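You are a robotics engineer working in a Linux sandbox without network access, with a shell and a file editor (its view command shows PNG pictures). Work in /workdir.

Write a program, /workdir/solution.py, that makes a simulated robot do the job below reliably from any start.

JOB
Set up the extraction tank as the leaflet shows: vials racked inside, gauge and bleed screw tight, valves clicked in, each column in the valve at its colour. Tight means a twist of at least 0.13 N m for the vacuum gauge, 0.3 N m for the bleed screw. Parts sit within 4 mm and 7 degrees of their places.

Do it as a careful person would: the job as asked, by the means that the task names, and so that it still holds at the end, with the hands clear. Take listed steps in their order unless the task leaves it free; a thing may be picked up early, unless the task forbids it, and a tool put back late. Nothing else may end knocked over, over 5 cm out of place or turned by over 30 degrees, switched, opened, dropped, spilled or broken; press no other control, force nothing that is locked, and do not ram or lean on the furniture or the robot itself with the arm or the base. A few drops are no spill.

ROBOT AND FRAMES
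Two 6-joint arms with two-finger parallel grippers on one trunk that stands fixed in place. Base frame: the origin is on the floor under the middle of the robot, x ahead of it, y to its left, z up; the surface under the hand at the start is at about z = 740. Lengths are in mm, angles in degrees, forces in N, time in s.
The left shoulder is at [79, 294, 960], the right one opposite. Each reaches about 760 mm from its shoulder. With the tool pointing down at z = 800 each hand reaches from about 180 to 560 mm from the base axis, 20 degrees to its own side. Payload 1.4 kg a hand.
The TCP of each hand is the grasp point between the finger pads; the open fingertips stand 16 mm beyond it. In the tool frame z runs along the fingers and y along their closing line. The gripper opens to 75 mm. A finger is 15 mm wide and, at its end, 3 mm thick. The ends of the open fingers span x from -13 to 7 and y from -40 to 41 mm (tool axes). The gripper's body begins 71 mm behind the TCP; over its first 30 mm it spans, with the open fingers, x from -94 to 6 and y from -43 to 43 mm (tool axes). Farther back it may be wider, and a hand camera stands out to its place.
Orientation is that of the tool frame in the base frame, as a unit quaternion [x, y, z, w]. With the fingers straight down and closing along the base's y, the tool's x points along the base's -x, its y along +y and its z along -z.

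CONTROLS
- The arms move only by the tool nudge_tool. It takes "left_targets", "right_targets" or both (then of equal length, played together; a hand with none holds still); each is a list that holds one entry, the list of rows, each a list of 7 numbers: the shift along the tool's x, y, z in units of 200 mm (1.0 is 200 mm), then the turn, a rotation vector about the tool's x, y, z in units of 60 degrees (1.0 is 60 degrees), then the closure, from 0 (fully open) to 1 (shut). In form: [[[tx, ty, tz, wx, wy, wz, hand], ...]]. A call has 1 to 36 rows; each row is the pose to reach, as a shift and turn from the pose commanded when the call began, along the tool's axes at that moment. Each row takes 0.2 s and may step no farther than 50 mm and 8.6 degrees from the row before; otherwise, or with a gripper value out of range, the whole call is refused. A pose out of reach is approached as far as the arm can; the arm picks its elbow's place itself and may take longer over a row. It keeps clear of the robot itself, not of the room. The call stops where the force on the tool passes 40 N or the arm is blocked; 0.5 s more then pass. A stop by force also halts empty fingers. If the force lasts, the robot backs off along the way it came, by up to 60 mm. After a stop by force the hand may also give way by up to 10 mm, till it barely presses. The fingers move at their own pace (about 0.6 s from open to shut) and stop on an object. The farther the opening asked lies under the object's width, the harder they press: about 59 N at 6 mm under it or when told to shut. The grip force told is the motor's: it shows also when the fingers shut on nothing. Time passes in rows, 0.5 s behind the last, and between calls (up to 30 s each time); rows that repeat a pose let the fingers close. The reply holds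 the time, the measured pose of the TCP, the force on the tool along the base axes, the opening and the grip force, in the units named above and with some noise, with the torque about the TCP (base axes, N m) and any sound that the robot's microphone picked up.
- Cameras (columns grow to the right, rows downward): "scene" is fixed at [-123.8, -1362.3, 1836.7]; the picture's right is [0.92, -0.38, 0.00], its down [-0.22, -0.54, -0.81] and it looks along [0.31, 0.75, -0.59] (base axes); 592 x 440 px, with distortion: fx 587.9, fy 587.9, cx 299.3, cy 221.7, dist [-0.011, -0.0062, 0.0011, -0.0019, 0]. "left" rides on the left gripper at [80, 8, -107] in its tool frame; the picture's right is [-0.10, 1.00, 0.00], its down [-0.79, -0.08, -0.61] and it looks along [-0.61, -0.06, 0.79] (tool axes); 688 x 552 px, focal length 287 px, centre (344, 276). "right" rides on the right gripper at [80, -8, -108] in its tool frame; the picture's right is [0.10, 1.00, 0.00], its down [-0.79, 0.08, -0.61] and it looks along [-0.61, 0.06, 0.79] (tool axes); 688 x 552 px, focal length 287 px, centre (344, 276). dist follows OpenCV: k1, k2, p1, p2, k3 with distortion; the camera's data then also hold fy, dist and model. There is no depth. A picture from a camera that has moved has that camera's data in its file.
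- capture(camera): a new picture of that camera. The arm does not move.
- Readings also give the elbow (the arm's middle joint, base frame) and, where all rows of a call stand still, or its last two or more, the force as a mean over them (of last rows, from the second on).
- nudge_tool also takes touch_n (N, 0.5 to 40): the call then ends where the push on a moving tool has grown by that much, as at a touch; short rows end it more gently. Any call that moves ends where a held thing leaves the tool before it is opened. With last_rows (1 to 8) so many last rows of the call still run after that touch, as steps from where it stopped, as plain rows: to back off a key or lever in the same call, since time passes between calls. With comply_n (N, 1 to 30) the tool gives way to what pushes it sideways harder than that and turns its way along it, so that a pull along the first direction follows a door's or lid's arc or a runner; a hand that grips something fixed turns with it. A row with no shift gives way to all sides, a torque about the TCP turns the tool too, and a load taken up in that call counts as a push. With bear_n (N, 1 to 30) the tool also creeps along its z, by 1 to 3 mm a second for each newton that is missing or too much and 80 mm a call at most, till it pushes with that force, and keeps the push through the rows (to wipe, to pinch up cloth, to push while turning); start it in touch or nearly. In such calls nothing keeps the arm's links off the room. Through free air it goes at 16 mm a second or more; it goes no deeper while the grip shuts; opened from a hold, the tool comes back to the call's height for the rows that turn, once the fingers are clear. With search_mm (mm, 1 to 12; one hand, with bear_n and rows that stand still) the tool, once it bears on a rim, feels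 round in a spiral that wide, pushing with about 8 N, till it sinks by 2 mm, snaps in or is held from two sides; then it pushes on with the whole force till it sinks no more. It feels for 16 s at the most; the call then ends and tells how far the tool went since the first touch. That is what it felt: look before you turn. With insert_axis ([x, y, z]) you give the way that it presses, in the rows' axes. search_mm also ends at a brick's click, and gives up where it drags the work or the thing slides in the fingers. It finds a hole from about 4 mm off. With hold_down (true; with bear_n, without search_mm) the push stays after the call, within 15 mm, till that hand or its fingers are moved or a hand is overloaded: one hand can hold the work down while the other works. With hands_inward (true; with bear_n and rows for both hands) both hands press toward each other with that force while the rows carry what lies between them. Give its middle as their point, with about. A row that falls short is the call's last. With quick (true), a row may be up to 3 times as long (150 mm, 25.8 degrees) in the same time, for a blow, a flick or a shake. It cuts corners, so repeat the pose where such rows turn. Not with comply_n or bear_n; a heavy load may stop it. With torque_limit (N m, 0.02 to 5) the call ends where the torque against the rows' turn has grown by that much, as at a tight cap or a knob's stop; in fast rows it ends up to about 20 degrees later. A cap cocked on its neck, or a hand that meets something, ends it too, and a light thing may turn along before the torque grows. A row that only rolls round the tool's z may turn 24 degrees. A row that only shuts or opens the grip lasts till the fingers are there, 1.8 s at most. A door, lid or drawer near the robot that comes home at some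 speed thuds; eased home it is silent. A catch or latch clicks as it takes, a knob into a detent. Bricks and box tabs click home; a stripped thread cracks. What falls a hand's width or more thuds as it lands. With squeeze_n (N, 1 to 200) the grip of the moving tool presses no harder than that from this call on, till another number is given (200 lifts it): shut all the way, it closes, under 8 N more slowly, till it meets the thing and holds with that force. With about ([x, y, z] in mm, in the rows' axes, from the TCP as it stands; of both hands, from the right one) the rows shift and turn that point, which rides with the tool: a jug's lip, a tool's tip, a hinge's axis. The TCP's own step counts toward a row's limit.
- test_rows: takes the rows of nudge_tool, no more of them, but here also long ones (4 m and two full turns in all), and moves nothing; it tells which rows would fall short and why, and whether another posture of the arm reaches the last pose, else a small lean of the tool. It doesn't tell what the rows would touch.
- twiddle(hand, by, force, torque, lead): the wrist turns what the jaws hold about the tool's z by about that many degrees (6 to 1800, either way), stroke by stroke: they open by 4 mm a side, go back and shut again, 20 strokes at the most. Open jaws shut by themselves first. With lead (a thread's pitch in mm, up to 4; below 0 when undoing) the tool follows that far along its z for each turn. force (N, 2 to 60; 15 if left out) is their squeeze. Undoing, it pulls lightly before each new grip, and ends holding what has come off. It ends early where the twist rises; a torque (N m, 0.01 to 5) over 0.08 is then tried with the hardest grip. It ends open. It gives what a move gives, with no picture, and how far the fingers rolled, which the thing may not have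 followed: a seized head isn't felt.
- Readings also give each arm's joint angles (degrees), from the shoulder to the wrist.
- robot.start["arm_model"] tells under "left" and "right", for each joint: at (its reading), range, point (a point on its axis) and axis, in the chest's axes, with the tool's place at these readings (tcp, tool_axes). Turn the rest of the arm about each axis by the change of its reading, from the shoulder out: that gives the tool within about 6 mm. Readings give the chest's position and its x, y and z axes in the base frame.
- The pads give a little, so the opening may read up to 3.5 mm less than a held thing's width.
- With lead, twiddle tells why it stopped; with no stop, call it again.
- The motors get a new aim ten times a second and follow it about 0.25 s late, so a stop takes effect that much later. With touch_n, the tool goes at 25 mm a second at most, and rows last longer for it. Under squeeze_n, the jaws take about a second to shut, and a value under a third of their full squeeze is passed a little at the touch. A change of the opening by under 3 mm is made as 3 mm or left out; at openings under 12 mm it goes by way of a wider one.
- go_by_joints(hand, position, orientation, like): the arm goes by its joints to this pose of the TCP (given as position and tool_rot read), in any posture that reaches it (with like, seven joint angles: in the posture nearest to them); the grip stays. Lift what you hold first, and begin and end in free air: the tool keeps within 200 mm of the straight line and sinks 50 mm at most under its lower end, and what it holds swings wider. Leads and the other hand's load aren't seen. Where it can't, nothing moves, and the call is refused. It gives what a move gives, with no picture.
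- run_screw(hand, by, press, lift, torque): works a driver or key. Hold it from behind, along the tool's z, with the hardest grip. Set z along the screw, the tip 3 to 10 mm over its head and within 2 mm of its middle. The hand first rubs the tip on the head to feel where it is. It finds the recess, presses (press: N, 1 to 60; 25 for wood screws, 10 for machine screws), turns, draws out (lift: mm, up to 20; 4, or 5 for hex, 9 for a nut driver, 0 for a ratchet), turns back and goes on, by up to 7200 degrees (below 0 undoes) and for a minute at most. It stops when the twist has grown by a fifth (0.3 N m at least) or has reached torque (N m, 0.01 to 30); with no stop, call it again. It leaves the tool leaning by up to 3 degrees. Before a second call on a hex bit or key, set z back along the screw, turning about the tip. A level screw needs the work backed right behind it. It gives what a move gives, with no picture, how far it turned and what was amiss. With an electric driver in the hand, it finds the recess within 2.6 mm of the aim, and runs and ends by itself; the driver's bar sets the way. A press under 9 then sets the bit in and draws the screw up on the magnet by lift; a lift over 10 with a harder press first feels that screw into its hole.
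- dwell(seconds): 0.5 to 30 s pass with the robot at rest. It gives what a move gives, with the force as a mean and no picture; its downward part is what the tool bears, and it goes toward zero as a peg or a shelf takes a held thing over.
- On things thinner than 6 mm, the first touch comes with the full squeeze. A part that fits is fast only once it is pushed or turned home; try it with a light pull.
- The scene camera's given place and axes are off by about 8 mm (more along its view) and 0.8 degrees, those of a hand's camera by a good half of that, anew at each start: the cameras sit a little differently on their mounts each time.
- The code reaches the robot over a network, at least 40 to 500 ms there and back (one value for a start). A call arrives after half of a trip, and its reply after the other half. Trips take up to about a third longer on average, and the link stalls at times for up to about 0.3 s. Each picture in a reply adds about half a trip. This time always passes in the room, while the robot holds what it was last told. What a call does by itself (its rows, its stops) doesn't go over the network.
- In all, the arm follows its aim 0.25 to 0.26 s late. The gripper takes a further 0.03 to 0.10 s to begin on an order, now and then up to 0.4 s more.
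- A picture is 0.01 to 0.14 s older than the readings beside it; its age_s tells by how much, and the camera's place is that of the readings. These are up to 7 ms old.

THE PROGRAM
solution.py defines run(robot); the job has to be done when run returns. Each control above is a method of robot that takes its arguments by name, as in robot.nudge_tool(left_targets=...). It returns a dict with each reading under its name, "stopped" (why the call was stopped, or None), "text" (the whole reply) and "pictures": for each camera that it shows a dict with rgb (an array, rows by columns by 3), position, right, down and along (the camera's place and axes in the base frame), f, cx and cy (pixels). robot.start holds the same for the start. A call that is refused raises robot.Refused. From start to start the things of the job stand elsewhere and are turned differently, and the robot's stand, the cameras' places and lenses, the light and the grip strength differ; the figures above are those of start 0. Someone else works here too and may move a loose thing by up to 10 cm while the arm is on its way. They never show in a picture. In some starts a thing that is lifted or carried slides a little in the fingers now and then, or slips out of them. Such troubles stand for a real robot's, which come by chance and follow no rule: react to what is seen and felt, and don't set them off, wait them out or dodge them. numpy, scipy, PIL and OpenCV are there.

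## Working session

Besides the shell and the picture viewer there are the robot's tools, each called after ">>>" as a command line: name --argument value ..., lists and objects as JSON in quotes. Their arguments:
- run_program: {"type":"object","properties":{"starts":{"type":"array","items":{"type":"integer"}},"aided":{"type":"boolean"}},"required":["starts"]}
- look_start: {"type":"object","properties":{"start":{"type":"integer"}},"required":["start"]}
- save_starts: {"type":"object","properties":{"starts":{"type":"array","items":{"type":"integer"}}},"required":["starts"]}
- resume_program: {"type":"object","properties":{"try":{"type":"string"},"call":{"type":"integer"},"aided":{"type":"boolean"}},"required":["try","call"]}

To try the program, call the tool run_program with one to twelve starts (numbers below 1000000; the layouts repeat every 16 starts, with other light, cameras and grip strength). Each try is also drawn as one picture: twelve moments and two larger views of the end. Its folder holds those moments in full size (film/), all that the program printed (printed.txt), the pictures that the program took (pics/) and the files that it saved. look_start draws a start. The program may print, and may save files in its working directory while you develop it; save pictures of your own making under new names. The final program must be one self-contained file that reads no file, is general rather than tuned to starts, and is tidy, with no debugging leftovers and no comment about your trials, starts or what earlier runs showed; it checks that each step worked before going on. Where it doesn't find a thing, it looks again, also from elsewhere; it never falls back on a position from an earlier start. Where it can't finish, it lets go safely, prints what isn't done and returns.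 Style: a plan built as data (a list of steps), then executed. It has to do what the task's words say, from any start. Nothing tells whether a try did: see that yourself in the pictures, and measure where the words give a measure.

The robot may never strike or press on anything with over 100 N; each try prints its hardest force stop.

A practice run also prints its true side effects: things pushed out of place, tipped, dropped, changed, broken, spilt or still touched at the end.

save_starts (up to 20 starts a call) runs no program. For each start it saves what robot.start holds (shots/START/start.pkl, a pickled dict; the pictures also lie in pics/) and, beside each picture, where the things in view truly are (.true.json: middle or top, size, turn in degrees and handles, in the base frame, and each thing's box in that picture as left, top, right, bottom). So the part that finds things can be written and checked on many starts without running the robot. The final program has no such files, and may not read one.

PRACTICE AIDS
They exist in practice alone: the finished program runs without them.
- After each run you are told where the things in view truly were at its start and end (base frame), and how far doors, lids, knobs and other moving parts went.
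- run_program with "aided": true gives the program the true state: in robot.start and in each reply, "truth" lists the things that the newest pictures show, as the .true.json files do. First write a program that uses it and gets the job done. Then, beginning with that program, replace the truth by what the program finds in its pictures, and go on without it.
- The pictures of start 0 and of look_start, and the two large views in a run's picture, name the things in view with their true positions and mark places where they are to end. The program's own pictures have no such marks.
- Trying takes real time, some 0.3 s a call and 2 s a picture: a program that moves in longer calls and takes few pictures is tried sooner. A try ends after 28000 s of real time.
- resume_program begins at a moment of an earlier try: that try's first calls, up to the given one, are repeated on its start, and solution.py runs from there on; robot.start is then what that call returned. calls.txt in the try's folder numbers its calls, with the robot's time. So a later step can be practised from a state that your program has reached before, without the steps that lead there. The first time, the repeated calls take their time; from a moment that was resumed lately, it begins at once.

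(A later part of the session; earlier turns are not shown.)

```bash
cd /workdir && cat src/d_search.py src/e_room.py
```

```text
# ---------------------------------------------------------------- finding things

def marks(tone, weight, x=(0,), y=(0,), z=(0,), beside=(0,)):
    """Points of a thing that show a tone (or, with a weight below zero, don't); beside is across the line of sight."""
    points = np.array([[a, b, c, d] for a in x for b in y for c in z for d in beside], float)
    return tone, weight, points


def both(*values):
    return [sign * value for value in values for sign in (-1, 1)]


def block_marks(tone, x, y, z):
    return [marks(tone, 1, both(x - 6, 0.62 * x, x / 5), both(y - 6), [z]),
            marks(tone, -0.6, both(x - 15, x / 3), both(y + 12), [z / 2]), marks(tone, -0.4, both(x + 12), both(6), [z / 2])]


MARKS = {
    "lid": [marks(colour, 0.2, [x - 5, x + 5], both(28), [12]) for x, colour in zip(SLOTS, COLOURS)],
    "rack": block_marks("teal", 121, 30, 3) + [marks("teal", 0.5, both(85, 51, 17), both(8), [52])],
    "tank": [marks("black", 0.6, both(135, 90, 30), both(45), [7]), marks("black", 0.4, both(126, 80, 30), both(35), [92]),
             marks("floor", 0.4, both(110, 60, 20), both(15), [13]), marks("black", -0.6, both(110, 60, 20), both(15), [13])],
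    "strip": block_marks("slate", 118, 16, 14) + [marks("black", 0.3, STORES, z=[14])],
    "tray": block_marks("slate", 118, 19, 24) + [marks("brown", 0.3, STORES, z=[30])],
    "vial": [marks("brown", 1, z=[30, 45, 58], beside=both(3)), marks("brown", -0.7, z=[30, 45, 58], beside=both(12)),
             marks("brown", -0.2, z=[82])],
    "gauge": [marks("white", 1, both(8), both(8), [33]), marks("black", 0.3, z=[20], beside=both(19)),
              marks("white", -0.7, z=[33], beside=both(23)), marks("black", -0.2, z=[20], beside=both(27))],
    "screw": [marks("brass", 1, z=[18, 26], beside=both(7)), marks("brass", -0.7, z=[18, 26], beside=both(18)),
              marks("brass", -0.4, z=[-18, 50])],
    "valve": [marks("black", 1, z=[15, 22, 28], beside=both(2.5)), marks("black", -0.8, z=[15, 22, 28], beside=both(11)),
              marks("black", -0.25, z=[42]), marks("black", -0.25, z=[3]), marks("white", 0.15, z=[4])],
    **{colour: [marks(colour, 1, z=[29, 38, 47], beside=both(3)), marks(colour, -0.6, z=[29, 47], beside=both(12)),
                marks(colour, -0.4, z=[12, 66]), marks("white", 0.3, z=[16, 62, 68])] for colour in COLOURS},
}
TILTS = {"vial": [0, 0, 90], "valve": [90, 90, 0, 180], **{colour: [0, 0, 90, 90, 55, 180] for colour in COLOURS}}
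HOLDERS = {"strip": (5, 14), "tray": (5, 24)}     # the heights of a hole's floor and of its mouth
HOLDER_OF = {"vial": "tray", "valve": "strip", **dict.fromkeys(COLOURS, "strip")}
SLOPPY = {"black": 0.14, "white": 0.05, "floor": 0.02}


def likeness(image, tone):
    """From 0 to 1: how much each pixel looks like a tone, in light or shade."""
    own = np.log(np.array(TONES[tone], np.float32) + 0.06)
    logs = np.log(image + np.float32(0.06)) - own
    light = logs.mean(-1)
    hue = ((logs - light[..., None]) ** 2).sum(-1) / (0.012 + 0.4 * norm(own - own.mean()) + SLOPPY.get(tone, 0)) ** 2
    darker, lighter = {"black": (1.5, 0.22), "white": (0.17, 1.0), "slate": (0.5, 0.25), "floor": (0.2, 0.3)}.get(tone, (0.7, 0.4))
    return np.exp(-0.5 * (hue + (light / np.where(light < 0, darker, lighter)) ** 2))


def enlarged(coarse):
    return cv2.resize(coarse, None, fx=COARSE, fy=COARSE, interpolation=cv2.INTER_NEAREST)


class Search:
    """Looks for things in several pictures by scoring a great many poses."""

    def __init__(self, belief, views):
        self.belief, self.views = belief, views
        self.eyes = [view.eye() for view in views]
        self.random = np.random.default_rng(0)
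        self.maps = {}
        self.covers = [belief.rendering(view) for view in views]

    def map(self, k, tone):
        """Likeness to a tone; not a number where a known thing accounts for that tone."""
        if (k, tone) not in self.maps:
            depth, colour, _ = self.covers[k]
            known = cv2.dilate((np.isfinite(depth) & (likeness(colour, tone) > 0.3)).astype(np.uint8), np.ones((2, 2)))
            like = likeness(self.views[k].image, tone).astype(np.float16)
            like[enlarged(known) > 0] = np.nan
            self.maps[k, tone] = like
        return self.maps[k, tone]

    def holes(self, kind):
        """Where a thing of a kind could stand in a holder."""
        holders = [thing for thing in self.belief.known() if thing.kind == HOLDER_OF.get(kind)]
        return np.array([apply(holder.pose(), [x, 0, 0])[:2] for holder in holders for x in STORES]).reshape(-1, 2)

    def frames(self, kind, poses):
        """Places, axes and hidden heights for rows of x and y of the middle, heading and tilt."""
        shape, levels = SHAPES[kind], np.zeros((len(poses), 2))
        for hole in self.holes(kind):
            levels[(np.linalg.norm(poses[:, :2] - hole, axis=1) < 5) & (poses[:, 3] == 0)] = HOLDERS[HOLDER_OF[kind]]
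        R = Rotation.from_euler("ZY", poses[:, 2:], degrees=True).as_matrix()
        lowest = (R[:, 2] @ shape.extremes.T).min(1)
        return np.c_[poses[:, :2] - (R @ shape.centre)[:, :2], BENCH + levels[:, 0] - lowest], R, levels[:, 1]

    def score(self, kind, poses):
        places, R, _ = self.frames(kind, poses)
        total, count = np.zeros(len(poses)), np.zeros(len(poses))
        local = np.vstack([points for _, _, points in MARKS[kind]])
        centres = (places[:, None] + local[:, :3] @ R.transpose(0, 2, 1)).astype(np.float32)
        for k, (view, eye) in enumerate(zip(self.views, self.eyes)):
            beside = unit(np.cross(R[:, :, 2], places - eye[:3, 3])).astype(np.float32)
            pixels, ahead = view.project(eye.astype(np.float32), centres + local[:, 3:].astype(np.float32) * beside[:, None])
            u, v = np.clip(pixels + 0.5, 0, view.size - 1).astype(int).transpose(2, 0, 1)
            shown = view.inside(pixels) & (ahead[..., 2] > 40) & (self.covers[k][0][v // COARSE, u // COARSE] > ahead[..., 2] - 6)
            first, worth, seen = 0, 0, 0
            for tone, weight, points in MARKS[kind]:
                part = slice(first, first + len(points))
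                first = part.stop
                like = self.map(k, tone)[v[:, part], u[:, part]].astype(np.float32)
                valid = shown[:, part] & ~np.isnan(like)
                worth = worth + weight * np.where(valid, like - 0.25 * (weight > 0), 0).mean(1)
                seen = seen + (weight > 0) * weight * valid.mean(1)
            total += np.maximum(worth, -0.1)
            count += seen
        return total / (count + 0.8)

    def seeds(self, kind, count, zone):
        """Random poses that each bring one of the thing's marks onto a pixel of its tone."""
        poses = []
        for k, (view, eye) in enumerate(zip(self.views, self.eyes)):
            tone, _, points = MARKS[kind][k % 5 if kind == "lid" else 0]
            v, u = np.nonzero((self.map(k, tone) > 0.45) & (enlarged(self.covers[k][0]) > 130))
            if len(u):
                pick = self.random.integers(len(u), size=4 * count // len(self.views))
                rays = view.rays(eye, np.c_[u[pick], v[pick]])
                tries = np.c_[np.zeros((len(pick), 2)), self.random.uniform(-180, 180, len(pick)),
                              self.random.choice(TILTS.get(kind, [0]), len(pick))]
                tries[::2, 2] = 90 * np.round(tries[::2, 2] / 90) + wrap(tries[::2, 2], 90) / 4
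                places, R, _ = self.frames(kind, tries)
                mark = places + np.einsum("nij,nj->ni", R, points[self.random.integers(len(points), size=len(pick)), :3])
                reach = (mark[:, 2] - eye[2, 3]) / np.minimum(rays[:, 2], -1e-3)
                tries[:, :2] = eye[:2, 3] + reach[:, None] * rays[:, :2] - mark[:, :2]
                poses.append(tries[zone(tries[:, :2]) & (reach < 650)])
        poses = np.vstack(poses + [np.zeros((0, 4))])
        crowd = np.unique(poses[:, :2] // 12, axis=0, return_inverse=True, return_counts=True)
        return poses[np.argsort(self.random.random(len(poses)) * crowd[2][crowd[1].ravel()] ** 0.7)[:count]]

    def varied(self, kind, poses, mm):
        """Poses near the given ones; when the scatter is wide, some small things get another way to rest."""
        shape, count = SHAPES[kind], len(poses)
        poses, noise = poses.copy(), self.random.normal(size=(count, 5)) * mm
        if mm > 3 and shape.radius < 60:
            poses[::2, 2:] = np.c_[self.random.uniform(-180, 180, count), self.random.choice(TILTS.get(kind, [0]), count)][::2]
        along = np.radians(poses[:, 2])
        poses[:, :2] += noise[:, :2] + 2 * (shape.radius > 60) * noise[:, 4:] * np.c_[np.cos(along), np.sin(along)]
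        poses[:, 2] += noise[:, 2] * 60 / shape.radius
        poses[:, 3] += noise[:, 3] * 30 / shape.radius * (poses[:, 3] % 180 > 0)
        return poses

    def candidates(self, kind, wanted, zone):
        """The best poses at places apart from each other."""
        shape = SHAPES[kind]
        poses = self.seeds(kind, 3000 + 250 * wanted, zone)
        if not len(poses):
            return []
        scores = self.score(kind, poses)
        for mm in (6, 5, 4, 3, 2, 1.4, 1):
            order = np.argsort(-scores)
            poses, scores = poses[order], scores[order]
            free, groups = np.ones(len(poses), bool), []
            while free.any() and len(groups) < (3 if mm > 4 else 1) * wanted:
                offsets = poses[:, :2] - poses[free.argmax(), :2]
                if shape.radius > 60:
                    offsets = offsets @ spin(poses[free.argmax(), 2])[:2, :2] * [0.12, 0.6]
                near = free & (np.linalg.norm(offsets, axis=1) < 13 + 0.2 * shape.radius * (shape.radius < 60))
                near &= (poses[:, 3] == 0) == (poses[free.argmax(), 3] == 0)
                groups.append(np.resize(np.flatnonzero(near)[:6], 60 if mm > 4 else 150))
                free &= ~near
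            tries = self.varied(kind, poses[np.concatenate(groups)], mm)
            poses, scores = np.vstack([poses, tries]), np.r_[scores, self.score(kind, tries)]
        holes = self.holes(kind)
        poses = np.vstack([poses[[group[0] for group in groups]], np.c_[holes, np.zeros_like(holes)][zone(holes)]])
        return [(score, frame(place, R), hidden) for score, place, R, hidden in zip(self.score(kind, poses), *self.frames(kind, poses))
                if score > 0.03]

    def verify(self, kind, T, hidden):
        """Fits the edges in the nearest pictures; gives the thing and the share of its edges that are there."""
        thing = Thing(kind, None)
        thing.local, thing.sunk_to = T, BENCH + hidden + 1
        lengthwise = np.r_[T[:3, 0] * 8 * (kind in HOLDERS), 0, 0, 0]
        doubt, fits = resting_doubt(thing, 3) + np.outer(lengthwise, lengthwise), []
        middle = apply(T, thing.shape.centre)
        for k in np.argsort([norm(eye[:3, 3] - middle) for eye in self.eyes]):
            view = self.views[k]
            self.belief.advance(view.readings)
            fit = Fit(view, thing, thing.local, doubt + self.belief.slack(view.hand, middle), self.belief.scene())
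            if fit.amount > 5:
                fits.append(fit)
                if fit.support > 0.5:
                    gain = doubt @ np.linalg.inv(doubt + self.belief.slack(view.hand, middle) + 1e-9 * np.eye(6))
                    thing.local = twisted(thing.local, gain @ fit.moved, apply(thing.local, thing.shape.centre))
                    doubt = doubt - gain @ (doubt - np.linalg.inv(np.linalg.inv(fit.doubt) + fit.weight) @ gain.T)
                    doubt = (doubt + doubt.T) / 2
            if len(fits) == 4:
                break
        return thing, sum(fit.amount * fit.support for fit in fits) / (sum(fit.amount for fit in fits) + 6)

    def find(self, wanted, zone, spare, least):
        """For counts of kinds, the best things that don't overlap."""
        rated = []
        for kind, count in wanted.items():
            for score, T, hidden in self.candidates(kind, 2 * count + spare, zone):
                ends = [T, T @ frame([0, 0, 77.5], np.diag([1.0, -1, -1]))] if kind in COLOURS and abs(T[2, 2]) < 0.5 else [T]
                thing, support = max((self.verify(kind, end, hidden) for end in ends), key=lambda pair: pair[1])
                cloud = apply(thing.local, thing.shape.cloud)
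                cloud = cloud[cloud[:, 2] > thing.sunk_to]
                overlap = max([2] + [-other.shape.distance(apply(inverse(other.pose()), cloud)).min() for other in self.belief.known()])
                support += 0.08 * (hidden > 0) - 0.05 * (0.25 < abs(T[2, 2]) < 0.98) - 0.03 * (overlap - 2)
                if support > least - 0.12 * (thing.shape.radius > 60):
                    rated.append((support + 0.5 * score, thing))
        found = []
        for _, thing in sorted(rated, key=lambda pair: -pair[0]):
            apart = all(other.shape.distance(apply(inverse(other.pose()), thing.middle()[None]))[0] > 1
                        for other in found + self.belief.known() if other.kind not in ("tank", "rack"))
            if apart and sum(other.kind == thing.kind for other in found) < wanted[thing.kind]:
                found.append(thing)
        return found


def resting_doubt(thing, mm, share=1.0):
    """How unsure the pose is of a thing that rests on the bench or in a strip; share scales all but its place."""
    if abs(thing.pose()[2, 2]) < 0.98:
        return spread([mm, mm, 1.5 * share], [5 * share, 5 * share, 60 * mm / thing.shape.radius])
    if thing.sunk_to > BENCH + 5:
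        return spread([mm, mm, 0.5 * share], [1.5 * share, 1.5 * share, 1])
    return spread([mm, mm, 0.3 * share], [0.15 * share, 0.15 * share, 40 * mm / thing.shape.radius])

# ---------------------------------------------------------------- keeping clear

AMPLE = 20.0                                      # more clearance than this is of no interest


class Room:
    """What one hand, and what it carries, has to keep clear of."""

    def __init__(self, belief, hand, without=(), alone=False):
        self.hand, self.area = hand, belief.area
        self.floor = min([BENCH] + [apply(thing.pose(), thing.shape.extremes)[:, 2].min() for thing in without])
        solids = [(thing.shape, thing.pose()) for thing in belief.known() if thing not in without and thing.root() is not hand]
        self.solids = [(shape, inverse(T), apply(T, shape.centre)) for shape, T in solids + [(TRUNK, np.eye(4))]]
        other = belief.other(hand)
        T, joints, _ = other.state()
        links = [spaced(a, b, 40) for a, b in zip(joints[1:4], joints[2:5])]
        self.balls = np.vstack(links + [apply(T, [[-44, 0, -150], [-50, -25, -80], [-50, 25, -80], [0, 0, -25], [50, 0, -115]])])
        if alone:
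            self.balls = self.balls[:0]

    def distance(self, points, margins=0.0):
        """The least distance of some points from the surroundings, less their margins."""
        margins = np.broadcast_to(margins, len(points))
        height = points[:, 2] - self.floor
        least = min(AMPLE, (height - margins).min() + 2)
        if self.area is None:
            least = min(least, height.min() - 120)
        else:
            # Whatever stands around the job's own parts is taken to rise steeply.
            beyond = np.maximum(points[:, :2] - self.area[1], [[-np.inf, self.area[0, 1]]] - points[:, :2]).max(1) - 20
            least = min(least, (np.maximum((height - 2.4 * beyond) / 2.6, height - 240) - margins)[beyond > 0].min(initial=AMPLE))
        low, high = points.min(0), points.max(0)
        for shape, into, middle in self.solids:
            if norm(middle - np.clip(middle, low, high)) < shape.radius + AMPLE:
                local = apply(into, points)
                near = (np.abs(local - shape.centre) < shape.half + max(least, 0) + margins.max()).all(1)
                if near.any():
                    least = min(least, (shape.distance(local[near]) - margins[near]).min())
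        for ball in self.balls[np.linalg.norm(self.balls - np.clip(self.balls, low, high), axis=1) < 65 + AMPLE]:
            least = min(least, np.linalg.norm(points - ball, axis=1).min() - 65)
        return least

    def clearance(self, T, opening):
        """Of the hand at a frame; the farther from the fingertips, the more room is asked for."""
        cloud = gripper(round(opening), self.hand.side).cloud
        return self.distance(apply(T, cloud), 0.045 * (np.linalg.norm(cloud, axis=1) + 10))

    def elbow_room(self, q):
        """Of the forearm and the wrist at a posture."""
        T, joints, _ = self.hand.forward(q)
        wrist = apply(T, self.hand.chain.wrist)
        return self.distance(np.vstack([spaced(joints[2], joints[3], 30), spaced(joints[3], wrist, 20), wrist]), 46.0)

    def passage(self, q, opening):
        """Of the hand, its forearm and its load at a posture."""
        T = self.hand.forward(q)[0]
        least = min(self.clearance(T, opening), self.elbow_room(q))
        held = self.hand.held
        return least if held is None else min(least, self.distance(apply(T @ held.local, held.shape.cloud)))

    def course(self, postures, mm=14.0):
        """Postures a short way apart along straight joint moves."""
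        out = []
        for a, b in zip(postures, postures[1:]):
            way, degrees = gap(self.hand.chain.forward(a)[0], self.hand.chain.forward(b)[0])
            count = int(max(way, 2.2 * degrees, 3 * np.degrees(np.abs(b - a).max())) / mm) + 1
            out += [a + (b - a) * (k + 1) / count for k in range(count)]
        return out

    def route(self, start, goal, opening):
        """Postures to pass on a clear way between two others, raising the arm as far as is needed."""
        ends = [(self.hand.chain.forward(q)[0][:3, 3], self.passage(q, opening)) for q in (start, goal)]
        random = np.random.default_rng(0)
        lift = np.radians([0, -6, 0, 3, 0, 0])
        tries = [[start + a * lift, goal + b * lift] for a, b in sorted(np.ndindex(5, 5), key=sum)]
        tries += [[q + random.uniform(0, 5) * lift + random.normal(size=6) * [0.15, 0.1, 0.2, 0.2, 0.15, 0.15] for q in (start, goal)]
                  for _ in range(150)]
        for vias in tries:
            vias = [q for q in vias if not np.array_equal(q, start) and not np.array_equal(q, goal)]
            course = self.course([start, *vias, goal])
            if all(self.hand.leeway(q) > 0 for q in vias) and all(
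                    self.passage(course[k], opening) > min(15, *(least - 1.5 + 0.15 * norm(self.hand.chain.forward(course[k])[0][:3, 3] - p)
                                                                 for p, least in ends))
                    for k in random.permutation(len(course))):
                return [*vias, goal]
        raise Trouble("there is no clear way for the %s hand" % self.hand.name)


# ---------------------------------------------------------------- moving the hands

class Arms:
    """Moves the hands by what is believed of them."""

    def __init__(self, body, belief):
        self.body, self.belief = body, belief

    def sync(self):
        self.belief.advance(self.body.readings())

    def follow(self, hand, path, wrenches=None, **options):
        done = self.body.follow({hand.name: path}, wrenches and {hand.name: wrenches}, **options)
        self.sync()
        return done

    def open(self, hand, mm, **options):
        hand.drive.closure = float(np.clip(1 - mm / FULL_OPENING, 0, 1))
        self.body.send({hand.name: [hand.drive.aim] * 3}, **options)
        self.sync()

    def travel(self, hand, goal, opening=None):
        """Goes to a posture by a clear way, with the other hand out of it."""
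        if opening is not None:
            hand.drive.closure = 1 - opening / FULL_OPENING
        room = Room(self.belief, hand)
        course = np.array([hand.q] + room.course([hand.q] + room.route(hand.q, goal, max(hand.opening, opening or 0))))
        count = int(0.55 * len(course)) + 2
        along = (1 - np.cos(np.linspace(0, np.pi, count + 1)[1:])) / 2 * (len(course) - 1)
        path = np.array([np.interp(along, np.arange(len(course)), joint) for joint in course.T]).T
        if not self.follow(hand, list(path)):
            raise Trouble("the %s arm was stopped on its way" % hand.name)

    def rest_posture(self, hand):
        return hand.solve(tool([270, 440 * hand.side, 1000], 30 * hand.side, 10))

    def park(self, hand):
        if np.abs(hand.q - self.rest_posture(hand)).max() > 0.15:
            self.travel(hand, self.rest_posture(hand))

    def straight(self, hand, goal, mm=12.0, start=None):
        """Postures along a straight line to a frame."""
        start = hand.pose() if start is None else start
        way, degrees = gap(start, goal)
        count = int(max(way, 2.5 * degrees) / mm) + 1
        path = [hand.solve(blend(start, goal, (k + 1) / count)) for k in range(count)]
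        if path[-1] is None:
            raise Trouble("the %s hand can't reach that far" % hand.name)
        return [q for q in path if q is not None]
```

```bash
cd /workdir && cat src/f_eyes.py src/g_grips.py
```

```text
# ---------------------------------------------------------------- looking

PARTS = {"lid": 1, "rack": 1, "tank": 1, "strip": 2, "tray": 1, "vial": 5, "gauge": 1, "screw": 1, "valve": 5,
         **dict.fromkeys(COLOURS, 1)}
SIGHT = np.array([-0.34, 0.0, 0.94])              # a line of sight that passes under the fingers, in the tool frame

# Looks for the left hand, mirrored for the right: where to (the later ones from the lid), yaw, pitch and height of the hand.
FIRST_LOOKS = [((450, 50), -22, 8, 230), ((350, 60), -55, 0, 230), ((520, 40), -20, 25, 230), ((430, -60), -45, 10, 230),
               ((430, 200), 0, 10, 230)]
ROUND_LOOKS = [((-60, 265), 0, 10, 165), ((105, 255), -15, 20, 160), ((20, 160), -60, 20, 165), ((-60, 290), 35, 15, 170),
               ((20, 70), -5, 30, 180)]
EXTRA_LOOKS = [((150, 170), -10, 30, 160), ((-150, 170), -70, 5, 160), ((0, 230), -100, 10, 160), ((60, 340), 20, 25, 180),
               ((-110, 330), 70, 10, 170), ((-130, 0), -30, 5, 160), ((130, 0), -35, 35, 170)]


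class Eyes:
    """Takes pictures and keeps the belief in step with them."""

    def __init__(self, body, belief, arms):
        self.body, self.belief, self.arms = body, belief, arms
        self.parts = {kind: [belief.add(kind) for _ in range(count)] for kind, count in PARTS.items()}

    def snap(self, hand):
        picture = self.body.robot.capture(camera=hand.name)["pictures"][hand.name]
        return View(self.belief, hand, picture, self.body.readings())

    def vantage(self, hand, target, yaw, pitch, height):
        """A posture from which a point is well in view, as near to the asked one as the arm gets."""
        R = tool((0, 0, 0), yaw, pitch)[:3, :3]
        place, sight = target - R @ hand.camera.local[:3, 3], R @ SIGHT
        place += sight * (BENCH + height - place[2]) / sight[2]
        easy = hand.chain.points[0] + 300 * unit((target - hand.chain.points[0]) * [1, 1, 0])
        easy = np.array([max(easy[0], 300), easy[1], 950])
        room = Room(self.belief, hand)
        for share in np.linspace(0, 1, 25):
            q = hand.solve(frame(place + share * (easy - place), R))
            if q is not None and hand.leeway(q) > 3 and room.passage(q, FULL_OPENING) > 15:
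                return q
        return None

    def views_of(self, hand, looks, origin=(0, 0, 0)):
        """Pictures from a list of looks that is given for the left hand."""
        for (x, y), yaw, pitch, height in looks:
            self.arms.park(self.belief.other(hand))
            q = self.vantage(hand, np.array([origin[0] + x, origin[1] + hand.side * y, max(origin[2], BENCH + 10)]), hand.side * yaw, pitch, height)
            if q is not None:
                self.arms.travel(hand, q, None if hand.held else FULL_OPENING)
                yield self.snap(hand)

    def absorb(self, view, doubt=None, moving=True):
        """Fits all known things that a picture shows; gives the share of each one's edges that is there."""
        belief, camera, shares = self.belief, view.hand.camera, {}
        belief.advance(view.readings)
        for thing in sorted(belief.known(), key=lambda thing: -thing.shape.radius):
            big = thing.shape.radius > 60
            if norm(apply(thing.pose(), thing.shape.centre) - camera.pose()[:3, 3]) > (600 if big else 420):
                continue
            wide = belief.doubt(thing, camera) + spread(1.5, 0.4 if big else 2) if doubt is None else doubt
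            fit = Fit(view, thing, thing.pose(), wide, belief.scene(thing))
            if thing is view.hand.held and (fit.support < 0.65 or belief.surprise(fit) > 20):
                belief.loosen(thing, grip_doubt(5, 12), view.hand.pose()[:3, 3])
                fit = max(fit, Fit(view, thing, thing.pose(), wide + belief.doubt(thing, camera), belief.scene(thing)),
                          key=lambda fit: fit.support)
            if fit.amount > (25 if big else 8):
                shares[thing] = fit.support
                if fit.support > 0.55:
                    jolted = belief.surprise(fit) > 30
                    if moving and thing.parent is None:
                        belief.loosen(thing, resting_doubt(thing, 2 if jolted else 0.1, 0.3), thing.middle())
                    elif moving and jolted and fit.support > 0.65:
                        belief.loosen(thing, seated_doubt(thing, 1.5), thing.middle())
                    if belief.surprise(fit) < 40:
                        belief.update(fit)
        return shares

    def look(self, hand):
        if hand.held:
            self.belief.loosen(hand.held, grip_doubt(0.6, 1.2), hand.pose()[:3, 3])
        return self.absorb(self.snap(hand))

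    def circle(self, hand, place):
        """Pictures of a place from three sides, each with the shares of the things that it shows."""
        bearing = hand.side * heading(place - hand.chain.points[0])
        looks = [((0, 0), bearing + yaw, pitch, place[2] - BENCH + 140) for yaw, pitch in ((0, 10), (-55, 15), (55, 15))]
        return [(view, self.absorb(view)) for view in self.views_of(hand, looks, place)]

    def shows(self, thing, sights):
        """Whether some pictures bear out where a thing is believed to be."""
        shares = sorted(shares[thing] for _, shares in sights if thing in shares)
        return bool(shares) and np.mean(shares[-2:]) > 0.55

    def relocate(self, thing, hand):
        """Looks for a thing that doesn't seem to be where it was: first close by, then all over the bench."""
        belief, last = self.belief, thing.middle()
        sights = self.circle(hand, last)
        views = [view for view, _ in sights]
        if not thing.lost and not self.shows(thing, sights) and thing.parent is not None:
            if self.shows(thing.root(), sights) or self.shows(thing.parent, sights):
                belief.loosen(thing, seated_doubt(thing, 4), last)
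            else:
                self.relocate(thing.root(), hand)
                views = [view for view, _ in self.circle(hand, thing.middle())]
            sights = [(view, self.absorb(view)) for view in views]
        if thing.lost or not self.shows(thing, sights):
            thing.local, thing.parent, thing.lost = thing.pose(), None, True
            if self.find([thing], views, around([last[:2]] * 2, 130)):
                self.comb(thing, hand)
            else:
                self.settle(views)
        self.arms.sync()

    def comb(self, thing, hand):
        """Looks for a lost thing all over the bench."""
        belief, views = self.belief, []
        origin = self.parts["tank"][0].middle() * [0, 1, 0] + [belief.area[:, 0].mean(), 0, 0]
        for looks, seer in product((ROUND_LOOKS, EXTRA_LOOKS), (hand, belief.other(hand))):
            for view in self.views_of(seer, looks, origin):
                self.absorb(view)
                views = views[-9:] + [view]
            if not self.find([thing], views, around(belief.area, 100)):
                return self.settle(views)
        self.arms.sync()
        raise Trouble("the %s is nowhere to be seen" % thing.name)

    def settle(self, views):
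        """Refines what has just been found in some pictures."""
        for view in views:
            self.absorb(view, moving=False)
        self.arms.sync()
        low, high = self.extent()
        self.belief.area = np.array([np.minimum(self.belief.area[0], low), np.maximum(self.belief.area[1], high)])

    def find(self, things, views, zone):
        """Looks in some pictures for things that are lost; gives those that stay so."""
        for spare, least in ((2, 0.62), (22, 0.5)):
            kinds = [thing.kind for thing in things]
            for seen in Search(self.belief, views).find({kind: kinds.count(kind) for kind in kinds}, zone, spare, least) if kinds else ():
                thing = min((thing for thing in things if thing.kind == seen.kind),
                            key=lambda thing: 0 if thing.local is None else norm(thing.middle() - seen.middle()))
                self.belief.put(thing, seen.local, resting_doubt(seen, 4))
                thing.sunk_to = seen.sunk_to
                things = [thing for thing in things if thing.lost]
        return things

    def register(self, hand):
        """Finds the lid with one hand's camera, and from it the gross errors of that arm."""
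        belief, lid = self.belief, self.parts["lid"][0]
        for view in self.views_of(hand, FIRST_LOOKS):
            self.fit_fingers(view)
            known, lid.lost = not lid.lost, True
            found = Search(belief, [view]).candidates("lid", 2, within_reach)
            lid.lost = not known
            belief.advance(view.readings)
            for score, T, _ in found[:1]:
                along = np.r_[unit(T[:3, 3] - view.eye()[:3, 3]), 0, 0, 0]
                fit = Fit(view, lid, T, spread(3, 3.5) + 15 ** 2 * np.outer(along, along), belief.scene(lid))
                if score > 0.26 and fit.support > 0.55:
                    if not known:
                        belief.put(lid, T, spread([30, 30, 0.3], [0.15, 0.15, 10]))
                    belief.update(fit)
                    return view
        raise Trouble("the lid is nowhere to be seen")

    def fit_fingers(self, view):
        hand = view.hand
        self.belief.advance(view.readings)
        fit = FingerFit(view, hand, hand.pose(), self.belief.doubt(hand, hand.camera), [])
        if fit.support > 0.7:
            self.belief.update(fit)

    def replay(self, views):
        """Estimates everything anew from the same pictures, now that more is known to be in them."""
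        belief = self.belief
        belief.forget_arms()
        for thing in belief.known():
            belief.put(thing, thing.local, resting_doubt(thing, 8))
        for hand in belief.hands.values():
            for view in [view for view in views if view.hand is hand][:2]:
                self.fit_fingers(view)
        for view in views:
            self.absorb(view, spread(2.5, 1), moving=False)

    def survey(self):
        """Finds all parts, and the errors of the arms."""
        belief, lid, views = self.belief, self.parts["lid"][0], []
        hands = sorted(belief.hands.values(), key=lambda hand: hand.side)
        for looks in (ROUND_LOOKS, EXTRA_LOOKS):
            for hand in hands:
                if looks is ROUND_LOOKS:
                    views.append(self.register(hand))
                for view in self.views_of(hand, looks, lid.middle()):
                    views.append(view)
                    self.absorb(view, moving=False)
            for big in (True, False):
                zone = around(self.extent(), [150, 230]) if looks is ROUND_LOOKS and not big else within_reach
                self.find([thing for thing in belief.things if thing.lost and (thing.shape.radius > 60) == big], views, zone)
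                self.replay(views)
            if not any(thing.lost for thing in belief.things):
                break
        belief.area = self.extent()
        self.arms.sync()

    def extent(self):
        corners = np.vstack([apply(thing.pose(), thing.shape.extremes)[:, :2] for thing in self.belief.known()])
        return np.array([corners.min(0), corners.max(0)])


def grip_doubt(mm, degrees):
    """A held thing slides between the pads and turns about their closing line."""
    return spread([mm, 0.05 * mm, mm], [0.12 * degrees, degrees, 0.12 * degrees])


def seated_doubt(thing, mm):
    return spread(mm, 70 * mm / (thing.shape.radius + 15))


def around(box, margin):
    """A zone to search in."""
    return lambda places: within_reach(places) & ((places > box[0] - margin) & (places < box[1] + margin)).all(1)

# ---------------------------------------------------------------- choosing grips

Grip = namedtuple("Grip", "frame width cost")     # the tool's frame within the thing's
Stance = namedtuple("Stance", "cost frame opening")
# A place within a host (None: the bench). It is entered from depth mm above; a thing less than slack mm over it is in.
# pushes are the forces to bring it home with, one after the other.
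Seat = namedtuple("Seat", "host frame depth slack pushes", defaults=(4.0, (5,)))

TIPS, PADS = (1, 0, 11.5), (-1, 0, 7)             # points between the fingers that a thing's axis may pass through
ROUND_GRIPS = {"vial": [59, 45], "valve": [25.5], "gauge": [25], "screw": [20.5], **dict.fromkeys(COLOURS, [60, 45, 32])}
LONG_GRIPS = {"rack": (48, 28.0, PADS), "lid": (20.5, 30.2, TIPS)}


@lru_cache(maxsize=None)
def grips(kind):
    """The ways to hold a kind of thing."""
    shape, found = SHAPES[kind], []
    if kind in LONG_GRIPS:
        height, width, pinch = LONG_GRIPS[kind]
        return [Grip(tool([x, 0, height], yaw, pitch) @ frame(np.negative(pinch)), width, abs(x) / 12 + abs(pitch) / 25)
                for x in (-34, -17, 0, 17, 34) for yaw in (0, 180) for pitch in (-15, 0, 12, 24)]
    for rank, height in enumerate(ROUND_GRIPS[kind]):
        width = 2 * max(radius for _, _, radius, low, high in shape.rods if low <= height <= high)
        for pitch in (-135, -120, -105, -90, -75, -60, -45, -30, -15, 0, 15, 30, 45, 55, 65, 75, 82, 90, 105, 120, 135):
            for pinch in (PADS, TIPS):
                T = tool([0, 0, height], 0, pitch) @ frame(np.negative(pinch))
                snag = -gripper(round(width), 1).distance(apply(inverse(T), shape.cloud)).min()
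                if snag < 2.6:
                    found.append(Grip(T, width, abs(pitch - 15) / 40 + (pinch is TIPS) + 0.3 * rank + 2.5 * (snag > 1)))
    if kind == "valve":                           # end to end, for one that lies where no finger fits beside it
        lying = frame(shape.centre, turn([0, -np.pi / 2, 0]))
        found += [Grip(lying @ tool([0, 0, 0], yaw, pitch) @ frame(np.negative(TIPS)), 2 * shape.half[2], 3 + abs(pitch) / 40)
                  for yaw in (-90, 90) for pitch in (-30, -15, 0, 15, 30, 45)]
    return found


def alike(thing, T):
    """Frames in which a thing would look the same as in a given one."""
    if thing.kind in LONG_GRIPS:
        return [T]
    axis, height = T[:3, 2], ROUND_GRIPS[thing.kind][0]
    if abs(axis[2]) > 0.985:
        R = np.diag([1.0, np.sign(axis[2]), np.sign(axis[2])])
        return [frame(T[:3, 3] + height * (axis - R[:, 2]), spin(angle) @ R) for angle in range(0, 360, 15)]
    level = unit(cross(UP, axis))
    R = np.c_[cross(level, axis), level, axis]
    return [frame(T[:3, 3], R @ spin(angle)) for angle in (0, 180, 15, -15, 165, 195)]


# Ways to straddle a thing: cost, room at each finger, and for lying things a shift across and along it and a turn.
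STRADDLES = [(0, 7, 0, 0, 0), (1.2, 4.5, 0, 0, 0), (2.2, 2.5, 0, 0, 0)]
SKEW_STRADDLES = sorted(STRADDLES + [(2.4 + 0.5 * abs(across) + 0.2 * abs(along) + 0.05 * abs(degrees), 4, across, along, degrees)
                                     for across in (0, -2, 2, -4.5, 4.5, -7, 7) for along in (0, -4, 4) for degrees in (0, -20, 20)])


class Stances:
    """Rates how a hand can come straight down onto a thing that has one of some frames."""

    def __init__(self, room, thing, frames, rise, skew=False, tight=0.0):
        self.room, self.hand, self.frames, self.rise = room, room.hand, frames, rise
        self.tight = tight                        # the least clearance that will do
        self.widest = 2 * thing.shape.rods[:, 2].max() if thing.kind in ROUND_GRIPS else 0
        self.straddles = SKEW_STRADDLES if skew and abs(frames[0][2, 2]) < 0.3 else STRADDLES
        self.reached, self.rated = {}, {}

    def reachable(self, grip, near=None):
        """The tool frames in reach for a grip, each with what its posture costs."""
        if id(grip) not in self.reached:
            options = []
            for T in (T @ grip.frame for T in self.frames):
                low = self.hand.solve(T, False) if T[2, 2] < 0.1 else None
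                high = None if low is None else self.hand.solve(shifted(T, self.rise * UP), False)
                leeway = 0 if high is None else min(self.hand.leeway(low), self.hand.leeway(high))
                if leeway > 1:
                    cost = max(0, 14 - leeway) / 5 + 6 * abs(T[2, 1]) + 0.25 * abs(low[5]) + 0.6 * abs(low[4] - np.pi / 2)
                    options.append((cost + (0 if near is None else 2 * np.abs(high - near).max()), T))
            self.reached[id(grip)] = sorted(options, key=lambda option: option[0])
        return self.reached[id(grip)]

    def bound(self, grip):
        return self.reachable(grip)[0][0] if self.reachable(grip) else np.inf

    def best(self, grip, near=None):
        if id(grip) not in self.rated:
            best = Stance(np.inf, None, None)
            for (cost, T), (extra, slack, across, along, degrees) in product(self.reachable(grip, near), self.straddles):
                if cost + extra < best.cost:
                    opening, least = max(grip.width, self.widest - 1) + 2 * slack, 5.0
                    S = twisted(T, np.r_[across * T[:3, 1] + along * cross(UP, T[:3, 1]), np.radians(degrees) * UP], apply(T, TIPS))
                    for z in (0, 10, 22, 36, self.rise):
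                        if least > self.tight and z <= self.rise and cost + extra + 0.6 * (5 - least) < best.cost:
                            least = min(least, self.room.clearance(shifted(S, z * UP), opening))
                    if least > self.tight and cost + extra + 0.6 * (5 - least) < best.cost:
                        q = self.hand.solve(S)
                        if q is not None and self.room.elbow_room(q) > 2 * self.tight:
                            best = Stance(cost + extra + 0.6 * (5 - least), S, opening)
            self.rated[id(grip)] = best
        return self.rated[id(grip)]


def cheapest(options, limit):
    """Of some (grip, stances at one end, stances at the other, surcharge), the one that costs least, with its cost."""
    best = limit, None
    bounds = [grip.cost + start.bound(grip) + end.bound(grip) + extra for grip, start, end, extra in options]
    for k in np.argsort(bounds):
        grip, *ends, _ = options[k]
        cost = bounds[k]
        for end in ends:
            if cost < best[0]:
                cost += end.best(grip).cost - end.bound(grip)
        if cost < best[0]:
            best = cost, options[k]
    return best


def seat_frame(seat):
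    return seat.frame if seat.host is None else seat.host.pose() @ seat.frame


class Planner:
    """Chooses the hand and the grip for a transfer, and a stop on the way where one grip won't do."""

    def __init__(self, belief, thing, without=()):
        self.belief, self.thing = belief, thing
        self.rooms = [Room(belief, hand, [thing, *without], alone=True) for hand in belief.hands.values()]
        self.source = self.stances(thing.pose(), lift_of(thing), True)

    def stances(self, T, rise, skew=False):
        return [Stances(room, self.thing, alike(self.thing, T), rise, skew) for room in self.rooms]

    def at(self, seat):
        return self.stances(seat_frame(seat), seat.depth + HOVER)

    def transfer(self, start, end, limit=np.inf):
        failed = self.thing.failed
        return cheapest([(grip, a, b, 3 * failed.count((a.hand.name, id(grip)))) for a, b in zip(start, end)
                         for grip in grips(self.thing.kind)], limit)

    def stops(self, keep_off):
        """Places to put the thing down: open spots of the bench, and empty holes."""
        belief, thing = self.belief, self.thing
        others = [other for other in belief.known() if other is not thing and other.root() not in belief.hands.values()]
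        (left, low), (right, high) = belief.area
        spots = np.array([[x, y, BENCH + 7] for x in np.arange(left + 22, right - 20, 12) for y in np.arange(low + 15, high - 10, 12)])
        free = np.min([other.shape.distance(apply(inverse(other.pose()), spots)) for other in others], 0)
        reach = np.min([np.abs(np.linalg.norm(spots[:, :2] - hand.chain.points[0, :2], axis=1) - 330) for hand in belief.hands.values()], 0)
        way = np.linalg.norm(spots - thing.middle(), axis=1)
        merit = np.where((free > 26) & ~keep_off(spots[:, :2]), np.minimum(free, 70) - 0.15 * reach - 0.05 * way, -np.inf)
        poses = [(0, 0)] if thing.kind in ("gauge", "screw") else [(yaw, 90) for yaw in range(0, 360, 45)]
        seats = []
        for _ in range(8):
            if np.isfinite(merit.max()):
                spot = spots[merit.argmax()]
                merit[np.linalg.norm(spots - spot, axis=1) < 110] = -np.inf
                for pose in poses:
                    R = Rotation.from_euler("ZY", pose, degrees=True).as_matrix()
                    place = np.r_[(spot - R @ thing.shape.centre)[:2], BENCH - (thing.shape.extremes @ R[2]).min()]
                    seats.append((2.0 * (thing.kind == "vial") + norm(place - thing.middle()) / 150, Seat(None, frame(place, R), 10)))
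        for holder in (other for other in others if other.kind == HOLDER_OF.get(thing.kind)):
            floor, mouth = HOLDERS[holder.kind]
            for x in STORES:
                top = apply(holder.pose(), [[x, 0, mouth + 10]])
                if all(other.shape.distance(apply(inverse(other.pose()), top))[0] > 12 for other in others + [thing] if other is not holder):
                    seats.append((2.0, Seat(holder, frame([x, 0, floor]), mouth - floor)))
        return sorted(seats, key=lambda pair: pair[0])

    def plan(self, seat, keep_off, aside=False):
        """The hand, the grip and the seat of the next transfer; with aside, one to a stop."""
        goal = self.at(seat)
        best, choice = (np.inf, None) if aside else self.transfer(self.source, goal)
        first = seat
        if best > 14:
            best -= 4
            for extra, stop in self.stops(keep_off):
                between = self.at(stop)
                cost, leg = self.transfer(self.source, between, best - extra)
                if leg:
                    onward, second = self.transfer(between, goal, best - extra - cost)
                    onward = onward if second else 30 if aside else np.inf
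                    if extra + cost + onward < best:
                        best, choice, first = extra + cost + onward, leg, stop
        if choice is None:
            raise Trouble("no hand can bring the %s to its place" % self.thing.name)
        self.cost = best
        return choice[1].hand, choice[0], first


HOVER = 14.0                                      # how far over its seat's mouth a thing is held for a last look


def lift_of(thing):
    return max(0.0, thing.sunk_to - thing.pose()[2, 3]) + 28
```

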